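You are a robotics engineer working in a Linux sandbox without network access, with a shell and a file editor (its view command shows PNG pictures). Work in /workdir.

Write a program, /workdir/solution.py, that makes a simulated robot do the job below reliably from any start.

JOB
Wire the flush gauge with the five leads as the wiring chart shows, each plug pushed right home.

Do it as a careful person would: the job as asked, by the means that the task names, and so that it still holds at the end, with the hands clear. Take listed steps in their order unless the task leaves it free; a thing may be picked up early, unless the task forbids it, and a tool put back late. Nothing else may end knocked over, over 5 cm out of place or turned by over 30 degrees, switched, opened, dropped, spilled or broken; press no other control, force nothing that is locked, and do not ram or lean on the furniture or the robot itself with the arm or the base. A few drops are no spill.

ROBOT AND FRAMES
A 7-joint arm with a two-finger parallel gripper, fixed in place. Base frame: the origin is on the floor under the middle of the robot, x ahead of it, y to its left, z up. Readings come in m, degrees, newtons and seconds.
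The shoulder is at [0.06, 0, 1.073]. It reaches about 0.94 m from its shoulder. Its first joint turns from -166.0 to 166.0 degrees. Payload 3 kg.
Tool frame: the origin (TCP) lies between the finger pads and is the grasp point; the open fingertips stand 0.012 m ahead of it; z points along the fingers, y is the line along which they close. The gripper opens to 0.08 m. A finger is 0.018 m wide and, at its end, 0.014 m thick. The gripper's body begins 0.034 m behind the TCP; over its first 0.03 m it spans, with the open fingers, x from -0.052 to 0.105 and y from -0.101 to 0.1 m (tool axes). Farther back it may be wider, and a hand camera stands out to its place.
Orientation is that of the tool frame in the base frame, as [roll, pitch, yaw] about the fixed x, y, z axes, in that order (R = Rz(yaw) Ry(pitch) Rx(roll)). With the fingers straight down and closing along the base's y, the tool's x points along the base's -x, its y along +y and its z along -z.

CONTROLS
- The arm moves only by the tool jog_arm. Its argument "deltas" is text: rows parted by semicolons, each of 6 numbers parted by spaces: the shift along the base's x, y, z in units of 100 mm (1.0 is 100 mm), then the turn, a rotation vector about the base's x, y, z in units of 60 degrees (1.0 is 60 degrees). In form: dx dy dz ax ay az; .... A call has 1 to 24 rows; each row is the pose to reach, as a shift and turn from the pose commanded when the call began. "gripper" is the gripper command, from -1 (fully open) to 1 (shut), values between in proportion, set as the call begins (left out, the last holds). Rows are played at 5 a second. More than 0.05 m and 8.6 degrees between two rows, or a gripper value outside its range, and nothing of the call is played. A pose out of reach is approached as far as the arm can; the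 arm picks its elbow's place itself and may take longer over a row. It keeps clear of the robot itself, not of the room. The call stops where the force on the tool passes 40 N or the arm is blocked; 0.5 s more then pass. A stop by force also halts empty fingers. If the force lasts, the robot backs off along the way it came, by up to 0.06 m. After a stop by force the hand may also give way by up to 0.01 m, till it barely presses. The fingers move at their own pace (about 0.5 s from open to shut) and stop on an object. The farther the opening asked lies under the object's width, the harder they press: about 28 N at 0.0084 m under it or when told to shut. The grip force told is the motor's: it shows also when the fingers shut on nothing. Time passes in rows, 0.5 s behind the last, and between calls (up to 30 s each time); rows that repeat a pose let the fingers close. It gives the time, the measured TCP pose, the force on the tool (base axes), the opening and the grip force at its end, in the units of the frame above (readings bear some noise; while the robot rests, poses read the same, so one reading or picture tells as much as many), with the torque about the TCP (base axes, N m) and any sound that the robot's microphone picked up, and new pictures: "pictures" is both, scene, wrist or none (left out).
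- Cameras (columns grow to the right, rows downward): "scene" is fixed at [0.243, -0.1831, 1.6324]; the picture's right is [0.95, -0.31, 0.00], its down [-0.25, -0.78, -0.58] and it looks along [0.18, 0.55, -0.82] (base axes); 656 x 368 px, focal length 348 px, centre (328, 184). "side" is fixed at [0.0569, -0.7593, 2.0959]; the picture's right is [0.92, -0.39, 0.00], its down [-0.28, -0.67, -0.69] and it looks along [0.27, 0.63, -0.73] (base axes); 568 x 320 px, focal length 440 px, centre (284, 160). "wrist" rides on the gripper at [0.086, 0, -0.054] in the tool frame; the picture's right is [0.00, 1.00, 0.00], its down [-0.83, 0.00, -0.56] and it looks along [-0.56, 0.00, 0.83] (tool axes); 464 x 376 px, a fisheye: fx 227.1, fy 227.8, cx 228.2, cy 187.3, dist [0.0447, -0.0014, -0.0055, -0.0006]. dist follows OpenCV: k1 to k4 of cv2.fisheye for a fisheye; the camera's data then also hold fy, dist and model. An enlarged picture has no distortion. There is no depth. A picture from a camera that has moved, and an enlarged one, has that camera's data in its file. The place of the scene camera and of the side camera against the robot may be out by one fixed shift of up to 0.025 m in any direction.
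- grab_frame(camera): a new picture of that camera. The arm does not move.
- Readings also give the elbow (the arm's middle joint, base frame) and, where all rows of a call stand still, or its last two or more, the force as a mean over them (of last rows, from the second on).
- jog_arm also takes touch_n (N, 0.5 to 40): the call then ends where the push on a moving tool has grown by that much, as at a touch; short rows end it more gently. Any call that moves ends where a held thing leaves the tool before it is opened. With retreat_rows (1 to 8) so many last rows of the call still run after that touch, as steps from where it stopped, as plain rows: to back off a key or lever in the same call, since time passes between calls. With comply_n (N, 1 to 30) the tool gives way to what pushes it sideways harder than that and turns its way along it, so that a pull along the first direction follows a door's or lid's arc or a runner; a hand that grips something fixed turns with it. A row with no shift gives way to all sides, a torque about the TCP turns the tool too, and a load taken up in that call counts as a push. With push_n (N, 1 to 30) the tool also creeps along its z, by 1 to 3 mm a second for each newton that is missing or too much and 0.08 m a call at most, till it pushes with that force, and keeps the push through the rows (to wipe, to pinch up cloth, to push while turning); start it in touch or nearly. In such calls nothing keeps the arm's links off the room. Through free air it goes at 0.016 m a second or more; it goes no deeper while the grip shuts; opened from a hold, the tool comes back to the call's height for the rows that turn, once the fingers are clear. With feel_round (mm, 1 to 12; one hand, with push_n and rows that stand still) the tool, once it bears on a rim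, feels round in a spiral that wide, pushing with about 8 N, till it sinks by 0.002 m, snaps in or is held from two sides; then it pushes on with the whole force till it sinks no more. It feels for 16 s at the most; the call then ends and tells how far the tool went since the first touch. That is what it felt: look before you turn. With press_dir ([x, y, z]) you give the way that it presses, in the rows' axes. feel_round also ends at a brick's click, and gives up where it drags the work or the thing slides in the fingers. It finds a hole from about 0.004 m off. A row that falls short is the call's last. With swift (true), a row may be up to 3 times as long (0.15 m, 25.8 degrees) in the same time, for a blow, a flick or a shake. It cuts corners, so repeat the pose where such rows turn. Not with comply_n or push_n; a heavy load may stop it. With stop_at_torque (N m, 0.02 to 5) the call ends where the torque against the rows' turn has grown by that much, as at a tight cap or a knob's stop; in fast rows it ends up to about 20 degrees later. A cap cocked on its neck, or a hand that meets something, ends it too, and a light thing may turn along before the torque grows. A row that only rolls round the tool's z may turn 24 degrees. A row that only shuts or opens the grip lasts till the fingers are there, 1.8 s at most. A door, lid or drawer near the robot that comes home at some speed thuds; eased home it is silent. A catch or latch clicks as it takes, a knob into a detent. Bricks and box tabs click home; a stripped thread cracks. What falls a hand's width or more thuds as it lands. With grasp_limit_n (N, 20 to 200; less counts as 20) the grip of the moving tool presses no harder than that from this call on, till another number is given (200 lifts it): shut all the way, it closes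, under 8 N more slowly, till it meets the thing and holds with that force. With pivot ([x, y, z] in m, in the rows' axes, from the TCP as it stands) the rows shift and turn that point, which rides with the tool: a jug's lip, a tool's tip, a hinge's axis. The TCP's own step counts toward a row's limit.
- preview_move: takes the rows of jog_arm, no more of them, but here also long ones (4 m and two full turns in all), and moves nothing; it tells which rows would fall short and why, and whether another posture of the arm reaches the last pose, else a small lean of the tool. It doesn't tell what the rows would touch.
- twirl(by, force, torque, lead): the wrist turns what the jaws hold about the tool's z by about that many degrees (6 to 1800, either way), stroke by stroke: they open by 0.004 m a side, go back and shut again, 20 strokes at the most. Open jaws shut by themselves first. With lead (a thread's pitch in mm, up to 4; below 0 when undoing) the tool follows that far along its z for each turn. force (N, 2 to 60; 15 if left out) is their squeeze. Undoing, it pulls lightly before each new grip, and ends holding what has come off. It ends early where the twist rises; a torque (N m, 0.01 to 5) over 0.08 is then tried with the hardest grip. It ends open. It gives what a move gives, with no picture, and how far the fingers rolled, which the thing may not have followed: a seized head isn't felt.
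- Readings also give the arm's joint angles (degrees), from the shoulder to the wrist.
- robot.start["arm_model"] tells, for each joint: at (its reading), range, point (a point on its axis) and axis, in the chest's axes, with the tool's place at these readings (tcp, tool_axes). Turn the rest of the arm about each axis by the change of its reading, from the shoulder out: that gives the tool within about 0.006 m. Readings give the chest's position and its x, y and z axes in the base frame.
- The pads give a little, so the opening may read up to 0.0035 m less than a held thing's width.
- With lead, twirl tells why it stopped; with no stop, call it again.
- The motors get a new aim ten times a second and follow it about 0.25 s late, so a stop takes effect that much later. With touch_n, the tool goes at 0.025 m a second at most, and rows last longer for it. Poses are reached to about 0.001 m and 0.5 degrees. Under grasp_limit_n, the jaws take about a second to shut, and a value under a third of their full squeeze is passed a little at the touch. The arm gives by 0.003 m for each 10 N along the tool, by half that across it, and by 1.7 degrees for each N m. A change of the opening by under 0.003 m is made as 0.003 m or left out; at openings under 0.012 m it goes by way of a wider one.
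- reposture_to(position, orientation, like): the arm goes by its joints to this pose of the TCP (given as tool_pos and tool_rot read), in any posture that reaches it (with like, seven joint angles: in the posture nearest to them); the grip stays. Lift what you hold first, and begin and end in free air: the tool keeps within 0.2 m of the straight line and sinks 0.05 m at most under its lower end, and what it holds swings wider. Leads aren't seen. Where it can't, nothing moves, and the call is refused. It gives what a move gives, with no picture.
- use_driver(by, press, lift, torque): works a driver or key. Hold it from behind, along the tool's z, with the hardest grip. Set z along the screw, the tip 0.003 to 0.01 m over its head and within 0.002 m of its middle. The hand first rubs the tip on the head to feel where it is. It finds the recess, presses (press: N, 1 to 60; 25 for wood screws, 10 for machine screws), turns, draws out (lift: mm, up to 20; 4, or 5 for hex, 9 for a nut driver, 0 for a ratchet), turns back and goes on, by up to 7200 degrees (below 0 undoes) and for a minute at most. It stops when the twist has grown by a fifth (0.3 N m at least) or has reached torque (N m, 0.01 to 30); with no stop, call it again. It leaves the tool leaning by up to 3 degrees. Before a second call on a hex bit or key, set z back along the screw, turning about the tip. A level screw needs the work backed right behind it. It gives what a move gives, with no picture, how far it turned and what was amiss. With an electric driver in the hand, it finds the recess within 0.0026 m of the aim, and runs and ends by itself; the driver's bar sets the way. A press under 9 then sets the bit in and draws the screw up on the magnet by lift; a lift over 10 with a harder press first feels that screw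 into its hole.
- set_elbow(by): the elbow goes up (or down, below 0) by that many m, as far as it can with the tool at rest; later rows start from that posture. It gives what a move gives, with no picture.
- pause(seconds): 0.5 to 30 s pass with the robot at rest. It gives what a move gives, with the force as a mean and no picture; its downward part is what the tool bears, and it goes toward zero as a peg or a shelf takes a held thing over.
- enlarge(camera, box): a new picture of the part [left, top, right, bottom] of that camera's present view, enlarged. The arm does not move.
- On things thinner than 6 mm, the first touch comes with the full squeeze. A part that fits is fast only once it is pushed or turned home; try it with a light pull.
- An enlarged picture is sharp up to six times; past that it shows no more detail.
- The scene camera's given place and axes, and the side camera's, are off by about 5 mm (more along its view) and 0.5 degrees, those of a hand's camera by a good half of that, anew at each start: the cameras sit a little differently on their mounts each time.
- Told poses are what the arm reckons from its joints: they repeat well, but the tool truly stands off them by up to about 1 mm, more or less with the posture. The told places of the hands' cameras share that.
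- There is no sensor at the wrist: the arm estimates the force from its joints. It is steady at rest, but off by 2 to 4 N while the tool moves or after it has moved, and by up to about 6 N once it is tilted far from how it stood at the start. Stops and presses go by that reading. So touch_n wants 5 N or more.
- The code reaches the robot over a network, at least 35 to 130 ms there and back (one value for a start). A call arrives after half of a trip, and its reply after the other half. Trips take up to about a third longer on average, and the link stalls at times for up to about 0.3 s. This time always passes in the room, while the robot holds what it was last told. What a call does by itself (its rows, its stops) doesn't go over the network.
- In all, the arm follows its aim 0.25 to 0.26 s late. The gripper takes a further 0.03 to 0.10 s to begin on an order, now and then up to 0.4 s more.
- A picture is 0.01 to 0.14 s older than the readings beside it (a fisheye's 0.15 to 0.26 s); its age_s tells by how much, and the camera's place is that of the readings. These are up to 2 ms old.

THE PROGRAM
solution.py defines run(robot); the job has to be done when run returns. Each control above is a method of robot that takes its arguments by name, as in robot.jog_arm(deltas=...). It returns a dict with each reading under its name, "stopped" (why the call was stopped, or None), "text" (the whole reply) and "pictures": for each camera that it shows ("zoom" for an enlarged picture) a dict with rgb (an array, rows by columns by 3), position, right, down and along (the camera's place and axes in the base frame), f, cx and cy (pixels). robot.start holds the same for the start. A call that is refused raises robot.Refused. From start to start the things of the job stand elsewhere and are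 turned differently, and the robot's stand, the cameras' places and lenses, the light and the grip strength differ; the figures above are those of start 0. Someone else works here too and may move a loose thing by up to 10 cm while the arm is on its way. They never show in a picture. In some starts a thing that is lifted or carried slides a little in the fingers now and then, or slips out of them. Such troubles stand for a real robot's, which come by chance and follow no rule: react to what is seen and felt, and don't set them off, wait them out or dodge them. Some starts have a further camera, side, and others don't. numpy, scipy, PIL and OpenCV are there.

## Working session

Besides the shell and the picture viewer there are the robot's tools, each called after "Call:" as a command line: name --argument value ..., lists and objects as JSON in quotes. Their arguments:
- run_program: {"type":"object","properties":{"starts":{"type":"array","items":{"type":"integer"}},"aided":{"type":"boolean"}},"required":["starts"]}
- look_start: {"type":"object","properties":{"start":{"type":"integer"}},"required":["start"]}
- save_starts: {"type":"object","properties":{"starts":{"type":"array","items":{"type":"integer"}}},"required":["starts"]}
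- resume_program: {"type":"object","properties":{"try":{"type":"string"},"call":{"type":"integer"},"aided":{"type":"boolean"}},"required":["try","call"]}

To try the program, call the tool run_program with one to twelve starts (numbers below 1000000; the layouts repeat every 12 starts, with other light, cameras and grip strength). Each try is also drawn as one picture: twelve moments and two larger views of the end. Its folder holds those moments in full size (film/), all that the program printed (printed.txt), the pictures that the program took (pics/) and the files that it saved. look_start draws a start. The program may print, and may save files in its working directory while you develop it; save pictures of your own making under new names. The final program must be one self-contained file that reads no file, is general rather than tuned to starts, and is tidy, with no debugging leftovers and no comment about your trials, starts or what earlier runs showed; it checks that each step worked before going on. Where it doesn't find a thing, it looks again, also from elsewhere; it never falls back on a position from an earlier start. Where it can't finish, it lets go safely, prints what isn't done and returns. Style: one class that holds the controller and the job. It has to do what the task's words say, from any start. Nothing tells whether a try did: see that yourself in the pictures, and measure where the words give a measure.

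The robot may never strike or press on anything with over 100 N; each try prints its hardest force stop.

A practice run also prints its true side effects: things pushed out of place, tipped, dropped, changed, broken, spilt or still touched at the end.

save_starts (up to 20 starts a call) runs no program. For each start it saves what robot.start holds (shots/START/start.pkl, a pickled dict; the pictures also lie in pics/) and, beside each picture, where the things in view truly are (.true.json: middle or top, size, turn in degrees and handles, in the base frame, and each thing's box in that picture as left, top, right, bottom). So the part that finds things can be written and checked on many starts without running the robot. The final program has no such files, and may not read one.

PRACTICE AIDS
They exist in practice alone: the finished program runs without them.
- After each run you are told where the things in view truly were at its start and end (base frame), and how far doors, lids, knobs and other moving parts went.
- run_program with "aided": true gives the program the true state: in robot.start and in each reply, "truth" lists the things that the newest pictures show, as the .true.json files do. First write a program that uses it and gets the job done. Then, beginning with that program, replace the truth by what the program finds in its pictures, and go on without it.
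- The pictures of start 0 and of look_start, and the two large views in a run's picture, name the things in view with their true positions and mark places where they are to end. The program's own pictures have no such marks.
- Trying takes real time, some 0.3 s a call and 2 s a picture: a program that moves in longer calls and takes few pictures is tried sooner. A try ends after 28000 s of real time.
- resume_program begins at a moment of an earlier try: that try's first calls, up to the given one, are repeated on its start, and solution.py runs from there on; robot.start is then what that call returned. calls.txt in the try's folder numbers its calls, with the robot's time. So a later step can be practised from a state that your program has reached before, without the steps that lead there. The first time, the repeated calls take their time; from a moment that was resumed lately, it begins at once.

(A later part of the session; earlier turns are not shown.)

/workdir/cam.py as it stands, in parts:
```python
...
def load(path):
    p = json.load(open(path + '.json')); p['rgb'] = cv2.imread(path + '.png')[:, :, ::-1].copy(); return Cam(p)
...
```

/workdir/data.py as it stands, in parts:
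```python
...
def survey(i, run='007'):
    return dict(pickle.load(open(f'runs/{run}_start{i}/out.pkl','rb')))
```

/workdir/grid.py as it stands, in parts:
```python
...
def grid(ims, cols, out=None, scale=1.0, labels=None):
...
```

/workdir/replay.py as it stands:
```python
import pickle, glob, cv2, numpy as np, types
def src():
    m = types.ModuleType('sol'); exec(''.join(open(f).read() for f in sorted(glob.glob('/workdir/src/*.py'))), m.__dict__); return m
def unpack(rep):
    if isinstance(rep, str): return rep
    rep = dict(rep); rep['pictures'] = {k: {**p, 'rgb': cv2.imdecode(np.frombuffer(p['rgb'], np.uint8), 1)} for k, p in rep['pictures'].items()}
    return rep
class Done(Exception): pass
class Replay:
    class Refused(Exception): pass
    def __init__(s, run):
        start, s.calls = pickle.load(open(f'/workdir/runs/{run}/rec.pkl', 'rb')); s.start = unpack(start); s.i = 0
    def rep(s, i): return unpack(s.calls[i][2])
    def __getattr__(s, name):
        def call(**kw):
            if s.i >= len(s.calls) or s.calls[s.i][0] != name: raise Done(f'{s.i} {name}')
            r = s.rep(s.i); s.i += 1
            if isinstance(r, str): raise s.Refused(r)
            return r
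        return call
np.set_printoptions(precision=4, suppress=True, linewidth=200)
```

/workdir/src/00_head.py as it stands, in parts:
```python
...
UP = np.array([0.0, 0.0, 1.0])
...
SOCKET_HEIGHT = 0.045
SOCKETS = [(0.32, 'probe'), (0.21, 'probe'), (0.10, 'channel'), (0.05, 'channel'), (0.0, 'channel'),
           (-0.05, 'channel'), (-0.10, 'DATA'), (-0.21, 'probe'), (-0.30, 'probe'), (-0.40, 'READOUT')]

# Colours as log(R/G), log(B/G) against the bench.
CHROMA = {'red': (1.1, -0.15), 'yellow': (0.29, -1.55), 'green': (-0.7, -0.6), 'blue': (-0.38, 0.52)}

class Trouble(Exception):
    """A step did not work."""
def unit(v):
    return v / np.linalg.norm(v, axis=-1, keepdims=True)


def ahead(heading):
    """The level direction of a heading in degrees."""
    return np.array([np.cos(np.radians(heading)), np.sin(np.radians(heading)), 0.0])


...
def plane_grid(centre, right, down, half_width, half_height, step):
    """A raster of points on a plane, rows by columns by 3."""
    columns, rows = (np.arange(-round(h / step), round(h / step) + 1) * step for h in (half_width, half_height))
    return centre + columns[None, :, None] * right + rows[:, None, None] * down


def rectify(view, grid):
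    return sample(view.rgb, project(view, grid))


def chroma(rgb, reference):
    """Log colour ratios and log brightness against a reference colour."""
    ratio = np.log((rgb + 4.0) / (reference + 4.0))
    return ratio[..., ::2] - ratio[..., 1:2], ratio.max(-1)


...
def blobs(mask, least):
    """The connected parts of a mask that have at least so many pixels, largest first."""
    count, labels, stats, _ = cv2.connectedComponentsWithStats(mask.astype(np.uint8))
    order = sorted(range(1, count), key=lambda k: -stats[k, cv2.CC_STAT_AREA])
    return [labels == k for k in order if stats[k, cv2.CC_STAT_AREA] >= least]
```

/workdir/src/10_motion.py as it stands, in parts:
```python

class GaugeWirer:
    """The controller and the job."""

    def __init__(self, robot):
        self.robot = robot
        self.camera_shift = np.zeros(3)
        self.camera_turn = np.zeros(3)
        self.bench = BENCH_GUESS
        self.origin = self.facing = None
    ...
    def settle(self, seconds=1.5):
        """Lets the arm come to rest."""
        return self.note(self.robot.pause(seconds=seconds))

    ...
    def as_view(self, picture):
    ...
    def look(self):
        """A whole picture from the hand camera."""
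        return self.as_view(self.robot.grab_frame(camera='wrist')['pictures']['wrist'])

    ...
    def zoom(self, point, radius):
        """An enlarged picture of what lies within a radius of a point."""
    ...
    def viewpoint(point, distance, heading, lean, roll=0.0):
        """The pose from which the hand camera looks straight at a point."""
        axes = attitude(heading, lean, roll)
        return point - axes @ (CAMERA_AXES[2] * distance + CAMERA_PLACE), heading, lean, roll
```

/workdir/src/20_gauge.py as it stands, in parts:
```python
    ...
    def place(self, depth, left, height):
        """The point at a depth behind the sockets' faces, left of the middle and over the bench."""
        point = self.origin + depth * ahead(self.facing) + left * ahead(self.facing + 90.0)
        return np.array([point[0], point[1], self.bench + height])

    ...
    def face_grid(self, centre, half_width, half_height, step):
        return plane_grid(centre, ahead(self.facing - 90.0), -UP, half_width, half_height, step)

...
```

Call:
resume_program --try "011_start0" --call 34 --aided true

```text
start 0: the program ran to its end; ended at 118 s after 51 calls; force stops 0; side effects: fg yellow lead b is still touched; picture: runs/014_start0/film.png
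truly, at the start (base frame, m): red lead middle [0.256, 0.347, 0.743]; red plug middle [0.265, 0.643, 0.747], turned -2.0 degrees; red plug middle [0.246, 0.052, 0.747], turned 178.0 degrees; yellow lead middle [0.323, 0.425, 0.743]; yellow plug middle [0.321, 0.721, 0.747], turned 1.0 degrees; yellow plug middle [0.327, 0.13, 0.747], turned -180.0 degrees; green lead middle [0.491, 0.25, 0.743]; green plug middle [0.536, 0.54, 0.747], turned -9.0 degrees; green plug middle [0.451, -0.038, 0.747], turned -179.0 degrees; blue lead middle [0.459, 0.246, 0.743]; blue plug middle [0.448, 0.538, 0.747], turned -3.0 degrees; blue plug middle [0.512, -0.042, 0.747], turned -176.0 degrees; black lead middle [0.489, 0.352, 0.743]; black plug middle [0.53, 0.645, 0.746], turned -7.0 degrees; black plug middle [0.423, 0.066, 0.746], turned 162.0 degrees
truly, at the end (base frame, m): red lead middle [0.255, 0.348, 0.743]; red plug middle [0.266, 0.643, 0.748], turned -2.0 degrees; red plug middle [0.245, 0.052, 0.748], turned 178.0 degrees; yellow lead middle [0.338, 0.566, 0.751]; yellow plug middle [0.536, 0.49, 0.786], turned -90.0 degrees; green lead middle [0.491, 0.25, 0.743]; green plug middle [0.536, 0.54, 0.747], turned -9.0 degrees; green plug middle [0.451, -0.038, 0.747], turned -179.0 degrees; blue lead middle [0.459, 0.246, 0.743]; blue plug middle [0.448, 0.538, 0.747], turned -3.0 degrees; blue plug middle [0.512, -0.042, 0.747], turned -176.0 degrees; black lead middle [0.489, 0.352, 0.743]; black plug middle [0.53, 0.645, 0.746], turned -7.0 degrees; black plug middle [0.423, 0.066, 0.746], turned 162.0 degrees; wiring chart middle [0.861, 0.437, 0.946], turned -86.0 degrees
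0 0 [0.5291, 0.4906, 0.7928] F [-7.7, -1.9, -0.4] None []
1 0 [0.5284, 0.4907, 0.7928] F [-8.6, -4.6, -1.1] None []
2 0 [0.5294, 0.4908, 0.7921] F [-9.9, -5.8, 1.6] None []
3 0 [0.5258, 0.4934, 0.7926] F [-16.2, -5.8, 3.3] None []
4 0 [0.5258, 0.4953, 0.7927] F [-14.8, -1.9, 2.0] None []
0 1 [0.5294, 0.4908, 0.7927] F [-7.0, 0.0, -1.1] None []
0 2 [0.5295, 0.4907, 0.7937] F [-7.1, -0.2, -1.4] None []
0 3 [0.5291, 0.4906, 0.7944] F [-7.4, -1.2, -1.5] None []
0 -1 [0.5275, 0.4911, 0.7929] F [-11.1, -3.1, 3.2] None []
0 -2 [0.5268, 0.4915, 0.7912] F [-12.7, -2.1, 2.9] None []
0 -3 [0.5268, 0.4912, 0.7907] F [-13.5, -3.5, 3.2] None []
118.2 [0.5359, 0.4904, 0.7937] F [-2.0, 0.9, 0.0] stopped in row 5: it sank and bears again, or is held from two sides; the commanded pose is now the measured one ['heard: snap']
```

```bash
cd /workdir; cat runs/014_start0/printed.txt | cut -c1-400
```

```text
0 0 [0.5291, 0.4906, 0.7928] F [-7.7, -1.9, -0.4] None []
1 0 [0.5284, 0.4907, 0.7928] F [-8.6, -4.6, -1.1] None []
2 0 [0.5294, 0.4908, 0.7921] F [-9.9, -5.8, 1.6] None []
3 0 [0.5258, 0.4934, 0.7926] F [-16.2, -5.8, 3.3] None []
4 0 [0.5258, 0.4953, 0.7927] F [-14.8, -1.9, 2.0] None []
0 1 [0.5294, 0.4908, 0.7927] F [-7.0, 0.0, -1.1] None []
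0 2 [0.5295, 0.4907, 0.7937] F [-7.1, -0.2, -1.4] None []
0 3 [0.5291, 0.4906, 0.7944] F [-7.4, -1.2, -1.5] None []
0 -1 [0.5275, 0.4911, 0.7929] F [-11.1, -3.1, 3.2] None []
0 -2 [0.5268, 0.4915, 0.7912] F [-12.7, -2.1, 2.9] None []
0 -3 [0.5268, 0.4912, 0.7907] F [-13.5, -3.5, 3.2] None []
118.2 [0.5359, 0.4904, 0.7937] F [-2.0, 0.9, 0.0] stopped in row 5: it sank and bears again, or is held from two sides; the commanded pose is now the measured one ['heard: snap']
```

```bash
cd /workdir && cat > t_chart0.py <<'E'
from replay import *; from data import survey; from grid import grid
m=src()
ims=[]
for i in (0,3,7):
    d=survey(i)
    for tag in ('chart','chartz'):
        p=d[tag]; p=list(p['pictures'].values())[0] if 'pictures' in p else p
        ims.append(p['rgb'][::-1,::-1,::-1].copy()); print(i,tag,p['position'],p['along'],p['f'])
grid(ims,3,'v/a.png',1.2)
import json
for i in range(12):
    for f in sorted(glob.glob(f'shots/{i}/pics/*.true.json')):
        t=[t for t in json.load(open(f))['things'] if 'chart' in t['name']]
        if t: print(i,{k:v for k,v in t[0].items() if k not in('name','box')}); break
print(pickle.load(open('shots/0/start.pkl','rb'))['arm_model'])
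E
python3 t_chart0.py
```

```text
0 chart [0.4491 0.3504 1.1359] [ 0.9623  0.0016 -0.2721] 227.1
0 chartz [0.4491 0.3503 1.1359] [ 0.9623  0.0015 -0.2722] 298.3
3 chart [0.4492 0.3499 1.136 ] [ 0.9625  0.0001 -0.271 ] 227.1
3 chartz [0.4492 0.3499 1.136 ] [ 0.9625  0.0001 -0.2711] 298.3
7 chart [0.4496 0.3492 1.1357] [ 0.9626 -0.0006 -0.2712] 227.1
7 chartz [0.4496 0.3493 1.1357] [ 0.9626 -0.0007 -0.2713] 298.3
1 {'centre': [0.895, 0.329, 0.946], 'size': [0.42, 0.145, 0.412], 'yaw': -90.0, 'tilt': 0, 'foot_top_z': [0.74, 1.152]}
{'at': [68.27, -29.86, 1.13, 147.82, 0.63, 62.03, 68.91], 'range': [[-164.0, 164.0], [-99.0, 99.0], [-164.0, 164.0], [6.0, 174.0], [-164.0, 164.0], [-33.0, 179.0], [-209.0, 119.0]], 'point': [[0.06, 0.0, 0.0], [0.06, 0.0, 0.0], [0.0018, -0.1461, 0.2741], [0.0267, -0.0791, 0.3151], [0.1616, 0.2739, 0.2079], [0.1616, 0.2739, 0.2079], [0.1932, 0.356, 0.1009]], 'axis': [[0.0, 0.0, 1.0], [-0.9289, 0.3703, 0.0], [-0.1843, -0.4625, 0.8673], [-0.9351, 0.3543, -0.0098], [0.3172, 0.8243, -0.4689], [-0.9333, 0.3591, -0.0001], [0.0002, 0.0001, -1.0]], 'slides': [False, False, False, False, False, False, False], 'tcp': [0.1932, 0.356, 0.0009], 'tool_axes': [[-1.0, -0.0007, -0.0002], [-0.0007, 1.0, 0.0001], [0.0002, 0.0001, -1.0]]}
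```

View /workdir/v/a.png

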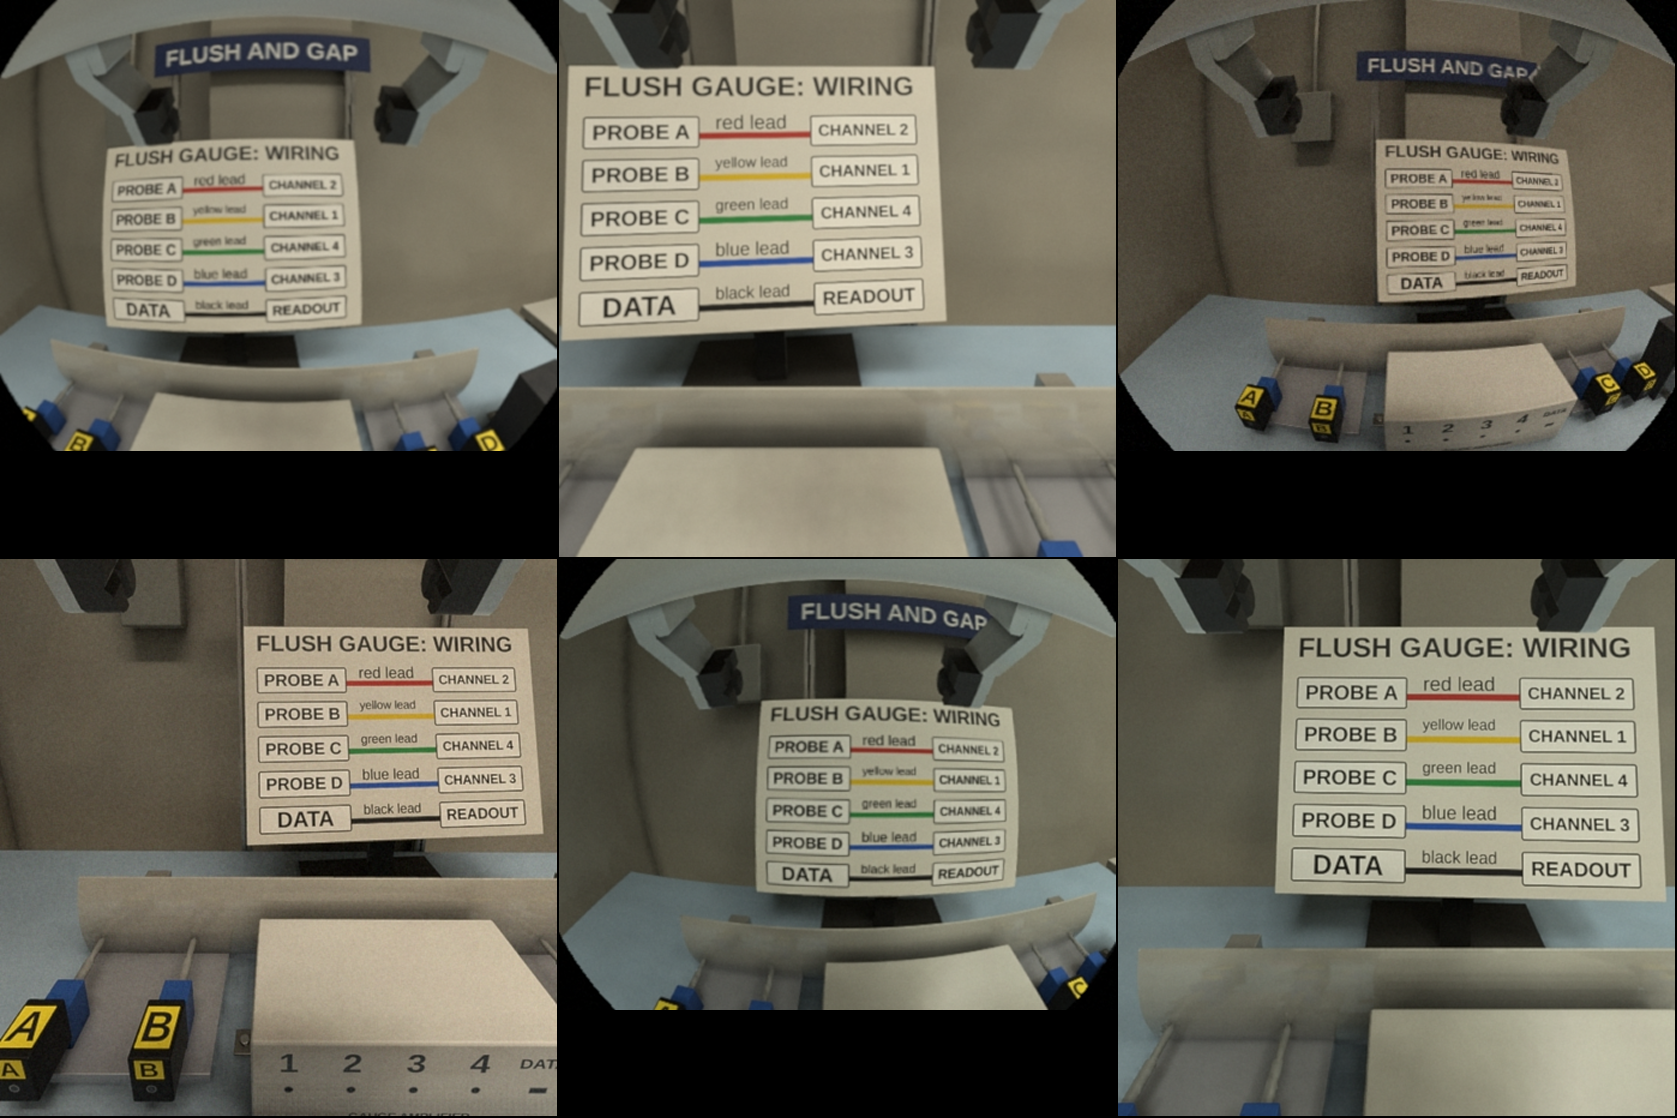

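```bash
cd /workdir && for r in runs/007_start* runs/008_start* runs/011* runs/014*; do echo $r $(stat -c %y $r/solution.py | cut -c12-19) $(stat -c %y $r/printed.txt | cut -c12-19) $(tail -1 $r/calls.txt) $(ls $r/pics/*.png | wc -l); done
```

```text
runs/007_start0 08:50:21 08:50:22 10 15.1 s enlarge 11
runs/007_start1 08:50:28 08:50:29 10 14.4 s enlarge 11
runs/007_start10 08:49:25 08:49:26 10 14.2 s enlarge 11
runs/007_start11 08:49:58 08:49:59 10 14.7 s enlarge 11
runs/007_start2 08:50:26 08:50:26 10 15.2 s enlarge 11
runs/007_start3 08:49:56 08:49:57 10 14.2 s enlarge 11
runs/007_start4 08:49:53 08:49:53 10 15.9 s enlarge 11
runs/007_start5 08:50:28 08:50:29 10 16.1 s enlarge 11
runs/007_start6 08:49:58 08:49:59 10 15.3 s enlarge 11
runs/007_start7 08:49:23 08:49:24 10 16.4 s enlarge 11
runs/007_start8 08:49:25 08:49:25 10 15.9 s enlarge 11
runs/007_start9 08:49:24 08:49:24 10 15.3 s enlarge 11
runs/008_start0 08:54:20 08:54:21 40 44.6 s enlarge 23
runs/008_start11 08:54:48 08:54:49 40 44.4 s enlarge 23
runs/008_start3 08:54:48 08:54:49 40 42.9 s enlarge 23
runs/008_start5 08:54:22 08:54:22 40 45.5 s enlarge 23
runs/008_start7 08:54:22 08:54:23 40 45.9 s enlarge 23
runs/008_start8 08:54:21 08:54:21 40 45.6 s enlarge 23
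runs/011_start0 09:07:27 09:08:32 34 51.2 s enlarge 13
runs/014_start0 09:13:00 09:14:35 85 118.3 s enlarge 4
```

```bash
cd /workdir && python3 - <<'E'
s=open('src/00_head.py').read()
s=s.replace('''class GaugeWirer:''','''class GaugeWirer:''')
s+='''def likeness(tint, colour):
    """How much of a lead's colour there is in each pixel: about 1 on the lead, 0 on grey or other colours."""
    target = np.array(CHROMA[colour])
    along, across = tint @ target / (target @ target), tint @ [-target[1], target[0]] / (target @ target)
    return np.nan_to_num(along - 1.5 * np.maximum(abs(across) - 0.35 * along, 0.0))


def character(grey, heights, rank):
    """The dark mark of a fitting height that ranks first, cut out and normalised; None if there is none."""
    ink = 1.0 - np.nan_to_num(grey / np.nanpercentile(grey, 80), nan=1.0)
    _, labels, stats, middles = cv2.connectedComponentsWithStats((ink > 0.5 * np.percentile(ink, 98)).astype(np.uint8))
    marks = [k for k, (x, y, width, height, _) in enumerate(stats) if k and heights[0] < height < heights[1]
             and 0.3 * height < width < 1.3 * height and y > 0 and y + height < len(grey)]
    if not marks:
        return None
    x, y, width, height, _ = stats[min(marks, key=lambda k: rank(middles[k]))]
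    cut = cv2.resize(ink[y:y + height, x:x + width].astype(np.float32), (16, 20), interpolation=cv2.INTER_AREA)
    cut = cv2.GaussianBlur(cut, (0, 0), 0.8).ravel()
    return unit(cut - cut.mean())


'''
open('src/00_head.py','w').write(s)
E
cat > src/25_chart.py <<'E'
    # ---------------------------------------------------------------- the chart

    def read_labels(self, views):
        """The character over each round socket, by the socket's place."""
        labels = {}
        for left, kind in SOCKETS:
            if kind in LABELS:
                rise, half, heights = LABELS[kind]
                centre = self.place(0.0, left, SOCKET_HEIGHT + rise)
                for view in sorted(views, key=lambda v: np.linalg.norm(v.origin - centre)):
                    grey = rectify(view, self.face_grid(centre, half, half, 0.00025))[..., 1]
                    if not np.isnan(grey).any() and labels.get(left) is None:
                        labels[left] = character(grey, np.array(heights) / 0.00025,
                                                 lambda middle: np.linalg.norm(middle - len(grey) / 2))
        if any(labels.get(left) is None for left, kind in SOCKETS if kind in LABELS):
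            raise Trouble('the labels of the sockets could not be read')
        return labels

    def find_bars(self, view):
        """The left and right end of each lead's coloured bar on the chart, or None."""
        down = -np.cos(CHART_LEAN) * UP - np.sin(CHART_LEAN) * ahead(self.facing)
        grid = plane_grid(self.place(CHART_DEPTH, 0.0, CHART_HEIGHT), ahead(self.facing - 90.0), down, 0.5, 0.2, 0.001)
        rgb = rectify(view, grid)
        bright = rgb.sum(2) > np.nanpercentile(rgb.sum(2), 85)
        tint, _ = chroma(rgb, np.median(rgb[bright], 0))
        found = []
        for colour in CHROMA:
            found.append([])
            for blob in blobs(likeness(tint, colour) > 0.3, 200):
                rows, columns = np.nonzero(blob)
                ends = np.array([columns.min(), columns.max()])
                if 80 < np.ptp(ends) < 190 and len(rows) < 18 * np.ptp(ends):
                    line = np.polyval(np.polyfit(columns, rows, 1), ends)
                    found[-1].append(grid[line.round().astype(int).clip(0, len(grid) - 1), ends])
        for bars in itertools.product(*found):
            if np.ptp(np.array(bars) @ ahead(self.facing + 90.0), axis=0).max() < 0.025:
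                return dict(zip(CHROMA, bars))
        return None

    @staticmethod
    def read_row(view, bar):
        """The last characters of the names left and right of a bar."""
        length, right = np.linalg.norm(bar[1] - bar[0]), unit(bar[1] - bar[0])
        down = unit(np.cross(np.cross(right, -np.cos(CHART_LEAN) * UP), right)) - np.sin(CHART_LEAN) * np.cross(UP, right)
        grids = (plane_grid(centre, right, down, 0.3 * length, 0.11 * length, length / 300)
                 for centre in (bar[0] - 0.32 * length * right, bar[1] + 0.72 * length * right))
        return [character(rectify(view, grid)[..., 1], (22, 55), lambda middle: -middle[0]) for grid in grids]

    def read_chart(self, labels):
        """Each lead's two sockets, by matching the chart's names with the labels on the gauge."""
        for left, distance, lean in ((0.0, 0.42, 35.0), (0.12, 0.4, 30.0), (-0.12, 0.4, 30.0), (0.0, 0.5, 25.0)):
            self.travel(*self.viewpoint(self.place(CHART_DEPTH, left, CHART_HEIGHT), distance, self.facing, lean))
            self.settle()
            bars = self.find_bars(self.look())
            if bars is None:
                continue
            view = self.zoom(np.mean(list(bars.values()), (0, 1)), 0.22)
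            bars = self.find_bars(view) or bars
            rows = [self.read_row(view, bar) for bar in bars.values()]
            if any(mark is None for row in rows for mark in row):
                continue
            sides = []
            for marks, kind in zip(zip(*rows), ('probe', 'channel')):
                lefts = [left for left, other in SOCKETS if other == kind]
                score = np.array(marks) @ np.array([labels[left] for left in lefts]).T
                chosen = linear_sum_assignment(score, maximize=True)
                if score[chosen].min() > 0.6:
                    sides.append([lefts[k] for k in chosen[1]])
            if len(sides) == 2:
                return {**dict(zip(bars, zip(*sides))), 'black': tuple(left for left, kind in SOCKETS if kind not in LABELS)}
        raise Trouble('the chart could not be read')

E
python3 - <<'E'
s=open('/workdir/src/00_head.py').read()
s=s.replace('''
# Colours as''','''# The labels of the round sockets: rise over the socket, half the side of the field, heights of a character.
LABELS = {'probe': (0.021, 0.0105, (0.009, 0.020)), 'channel': (0.029, 0.015, (0.012, 0.027))}
CHART_DEPTH, CHART_HEIGHT, CHART_LEAN = 0.30, 0.26, np.radians(18.0)

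# Colours as''')
open('/workdir/src/00_head.py','w').write(s)
E
cat > t_chart.py <<'E'
from replay import *; from data import survey; from grid import grid
m=src()
R=Replay('011_start0')
w=m.GaugeWirer.__new__(m.GaugeWirer); w.origin=np.array([0.55395,0.39054,0.78464]); w.facing=0.06; w.bench=0.73964
w.camera_shift=np.array([0.0008,-0.0024,0.0039]); w.camera_turn=np.array([0.0008,-0.001,0.00146])
views=[w.as_view(R.rep(i)['pictures']['zoom']) for i,c in enumerate(R.calls) if c[0]=='enlarge'][:7]
labels=w.read_labels(views)
show=lambda v: np.clip(128+v.reshape(20,16)*1000,0,255).astype(np.uint8) if v is not None else np.zeros((20,16),np.uint8)
ims=[show(v) for v in labels.values()]
L=[(0.555,0.39),(0.605,0.34),(0.605,0.34),(0.655,0.24),(0.555,0.29),(0.605,0.34),(0.605,0.24),(0.555,0.24),(0.555,0.34),(0.555,0.24),(0.555,0.34),(0.655,0.29)]
w.camera_shift=w.camera_turn=np.zeros(3)
for i in range(12):
    d=survey(i); w.origin=np.array([*L[i],0.785])
    g=lambda tag: w.as_view(list(d[tag]['pictures'].values())[0] if 'pictures' in d[tag] else d[tag])
    b=w.find_bars(g('chart')); v=g('chartz'); b2=w.find_bars(v)
    print(i, b is not None, b2 is not None, np.mean(list(b.values()),(0,1))-w.origin if b else None)
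    rows=[w.read_row(v,bar) for bar in (b2 or b).values()]
    ims+=[show(r[k]) for k in (0,1) for r in rows]
    for k,kind in enumerate(('probe','channel')):
        if all(r[k] is not None for r in rows):
            S=np.array([r[k] for r in rows])@np.array([labels[l] for l,kk in m.SOCKETS if kk==kind]).T
            print('  ',S.argmax(1),S.max(1).round(2),np.sort(S,1)[:,-2].round(2))
grid(ims,16,'v/a.png',4)
E
python3 t_chart.py
```

```text
0 True True [0.3014 0.0586 0.219 ]
   [0 1 2 3] [0.96 0.92 0.97 0.96] [-0.23  0.65  0.49  0.67]
   [1 0 3 2] [0.85 0.87 0.81 0.86] [0.46 0.23 0.08 0.49]
1 True True [ 0.2994 -0.0083  0.2129]
   [0 1 2 3] [0.96 0.92 0.96 0.95] [-0.22  0.63  0.5   0.64]
   [1 0 3 2] [0.89 0.93 0.83 0.91] [0.51 0.31 0.1  0.49]
2 True True [0.3008 0.0489 0.2174]
   [0 1 2 3] [0.92 0.88 0.94 0.94] [-0.26  0.62  0.46  0.62]
   [1 0 3 2] [0.85 0.89 0.86 0.81] [0.45 0.25 0.1  0.42]
3 True True [ 0.3028 -0.0572  0.223 ]
   [0 1 2 3] [0.97 0.91 0.97 0.95] [-0.17  0.64  0.54  0.68]
   [1 0 3 2] [0.89 0.92 0.88 0.91] [0.46 0.24 0.06 0.47]
4 True True [0.3012 0.0403 0.2184]
   [0 1 2 3] [0.99 0.96 0.97 0.99] [-0.22  0.71  0.58  0.7 ]
   [1 0 3 2] [0.95 0.96 0.94 0.95] [0.53 0.31 0.04 0.51]
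5 True True [0.2999 0.0819 0.2146]
   [0 1 2 3] [0.95 0.96 0.96 0.97] [-0.21  0.67  0.54  0.69]
   [1 0 3 2] [0.97 0.95 0.95 0.95] [ 0.58  0.35 -0.01  0.59]
6 True True [ 0.3008 -0.0673  0.217 ]
   [0 1 2 3] [0.97 0.97 0.98 0.98] [-0.2   0.69  0.52  0.69]
   [1 0 3 2] [0.9  0.91 0.9  0.91] [ 0.52  0.29 -0.01  0.5 ]
7 True True [0.3    0.0279 0.2146]
   [0 1 2 3] [0.98 0.98 0.97 0.98] [-0.19  0.71  0.55  0.69]
   [1 0 3 2] [0.95 0.95 0.92 0.94] [0.53 0.29 0.04 0.56]
8 True True [ 0.3001 -0.0209  0.215 ]
   [0 1 2 3] [0.99 0.96 0.98 0.99] [-0.21  0.7   0.55  0.71]
   [1 0 3 2] [0.95 0.97 0.95 0.97] [0.57 0.31 0.05 0.53]
9 True True [0.3005 0.0811 0.2164]
   [0 1 2 3] [0.98 0.96 0.99 0.98] [-0.19  0.68  0.53  0.7 ]
   [1 0 3 2] [0.92 0.94 0.91 0.94] [ 0.53  0.32 -0.01  0.56]
10 True True [0.3023 0.0341 0.2218]
   [0 1 2 3] [0.98 0.97 0.98 0.96] [-0.22  0.68  0.54  0.68]
   [1 0 3 2] [0.92 0.93 0.91 0.94] [0.55 0.27 0.05 0.51]
11 True True [ 0.3022 -0.0487  0.2213]
   [0 1 2 3] [0.98 0.95 0.98 0.98] [-0.19  0.69  0.5   0.71]
   [1 0 3 2] [0.91 0.93 0.9  0.92] [ 0.53  0.33 -0.    0.55]
```

View /workdir/v/a.png

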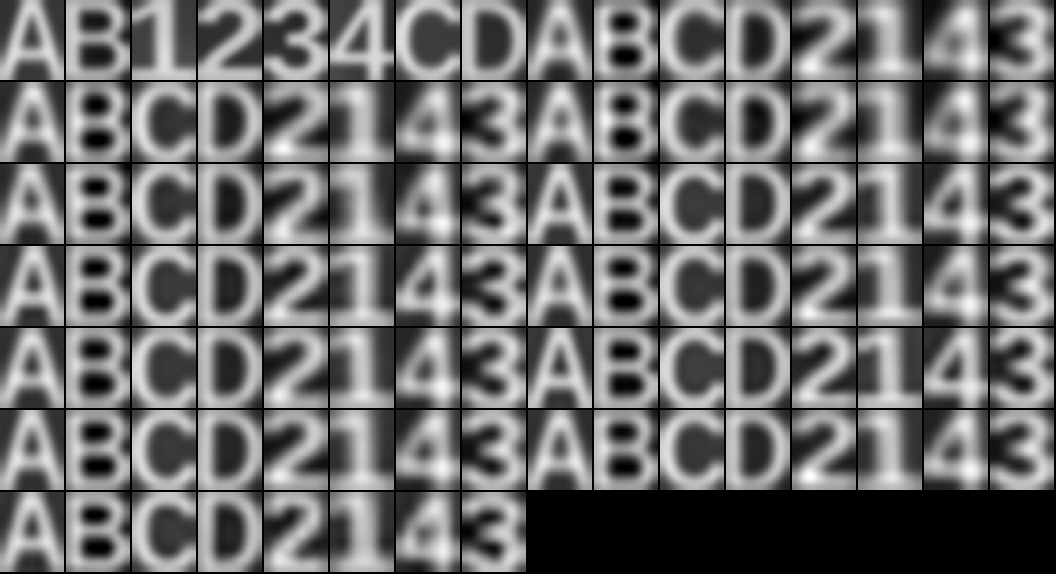

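```bash
cd /workdir && grep -h -i "reach" runs/00[4-6]*/printed.txt | cut -c1-420 | head -12; python3 - <<'E'
from replay import *; from data import survey; from grid import grid
d=survey(5); print(d.keys())
import json
for i in (0,):
    for f in sorted(glob.glob(f'shots/{i}/pics/*.true.json')):
        for t in json.load(open(f))['things']:
            if 'black plug' in t['name']: print(t)
E
ls runs/009_start0/pics | head -40
```

```text
out of reach, approached as far as the arm can: row 5 (row 5: joint 6 at its end (1 is at the shoulder); short by 0.004 m and 0.0 degrees)
dict_keys(['over', 'overR', 'overM', 'f80', 'f30', 'overL', 'chart', 'chartz'])
{'name': 'black plug', 'centre': [0.53, 0.645, 0.746], 'size': [0.019, 0.013, 0.055], 'yaw': -7.0, 'tilt': 90, 'foot_top_z': [0.74, 0.753], 'box': [333, 116, 340, 127]}
{'name': 'black plug', 'centre': [0.423, 0.066, 0.746], 'size': [0.019, 0.013, 0.055], 'yaw': 162.0, 'tilt': 90, 'foot_top_z': [0.74, 0.753], 'box': [365, 276, 374, 298]}
{'name': 'black plug', 'centre': [0.53, 0.645, 0.746], 'size': [0.019, 0.013, 0.055], 'yaw': -7.0, 'tilt': 90, 'foot_top_z': [0.74, 0.753], 'box': [256, 121, 262, 129]}
{'name': 'black plug', 'centre': [0.423, 0.066, 0.746], 'size': [0.019, 0.013, 0.055], 'yaw': 162.0, 'tilt': 90, 'foot_top_z': [0.74, 0.753], 'box': [285, 225, 291, 238]}
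{'name': 'black plug', 'centre': [0.53, 0.645, 0.746], 'size': [0.019, 0.013, 0.055], 'yaw': -7.0, 'tilt': 90, 'foot_top_z': [0.74, 0.753], 'box': [329, 235, 348, 244]}
{'name': 'black plug', 'centre': [0.423, 0.066, 0.746], 'size': [0.019, 0.013, 0.055], 'yaw': 162.0, 'tilt': 90, 'foot_top_z': [0.74, 0.753], 'box': [96, 202, 118, 214]}
000_scene.json
000_scene.png
000_side.json
000_side.png
000_wrist.json
000_wrist.png
002_wrist.json
002_wrist.png
005_zoom.json
005_zoom.png
007_zoom.json
007_zoom.png
009_zoom.json
009_zoom.png
012_zoom.json
012_zoom.png
014_zoom.json
014_zoom.png
016_zoom.json
016_zoom.png
019_zoom.json
019_zoom.png
022_zoom.json
022_zoom.png
027_zoom.json
027_zoom.png
032_zoom.json
032_zoom.png
037_zoom.json
037_zoom.png
042_zoom.json
042_zoom.png
048_zoom.json
048_zoom.png
```

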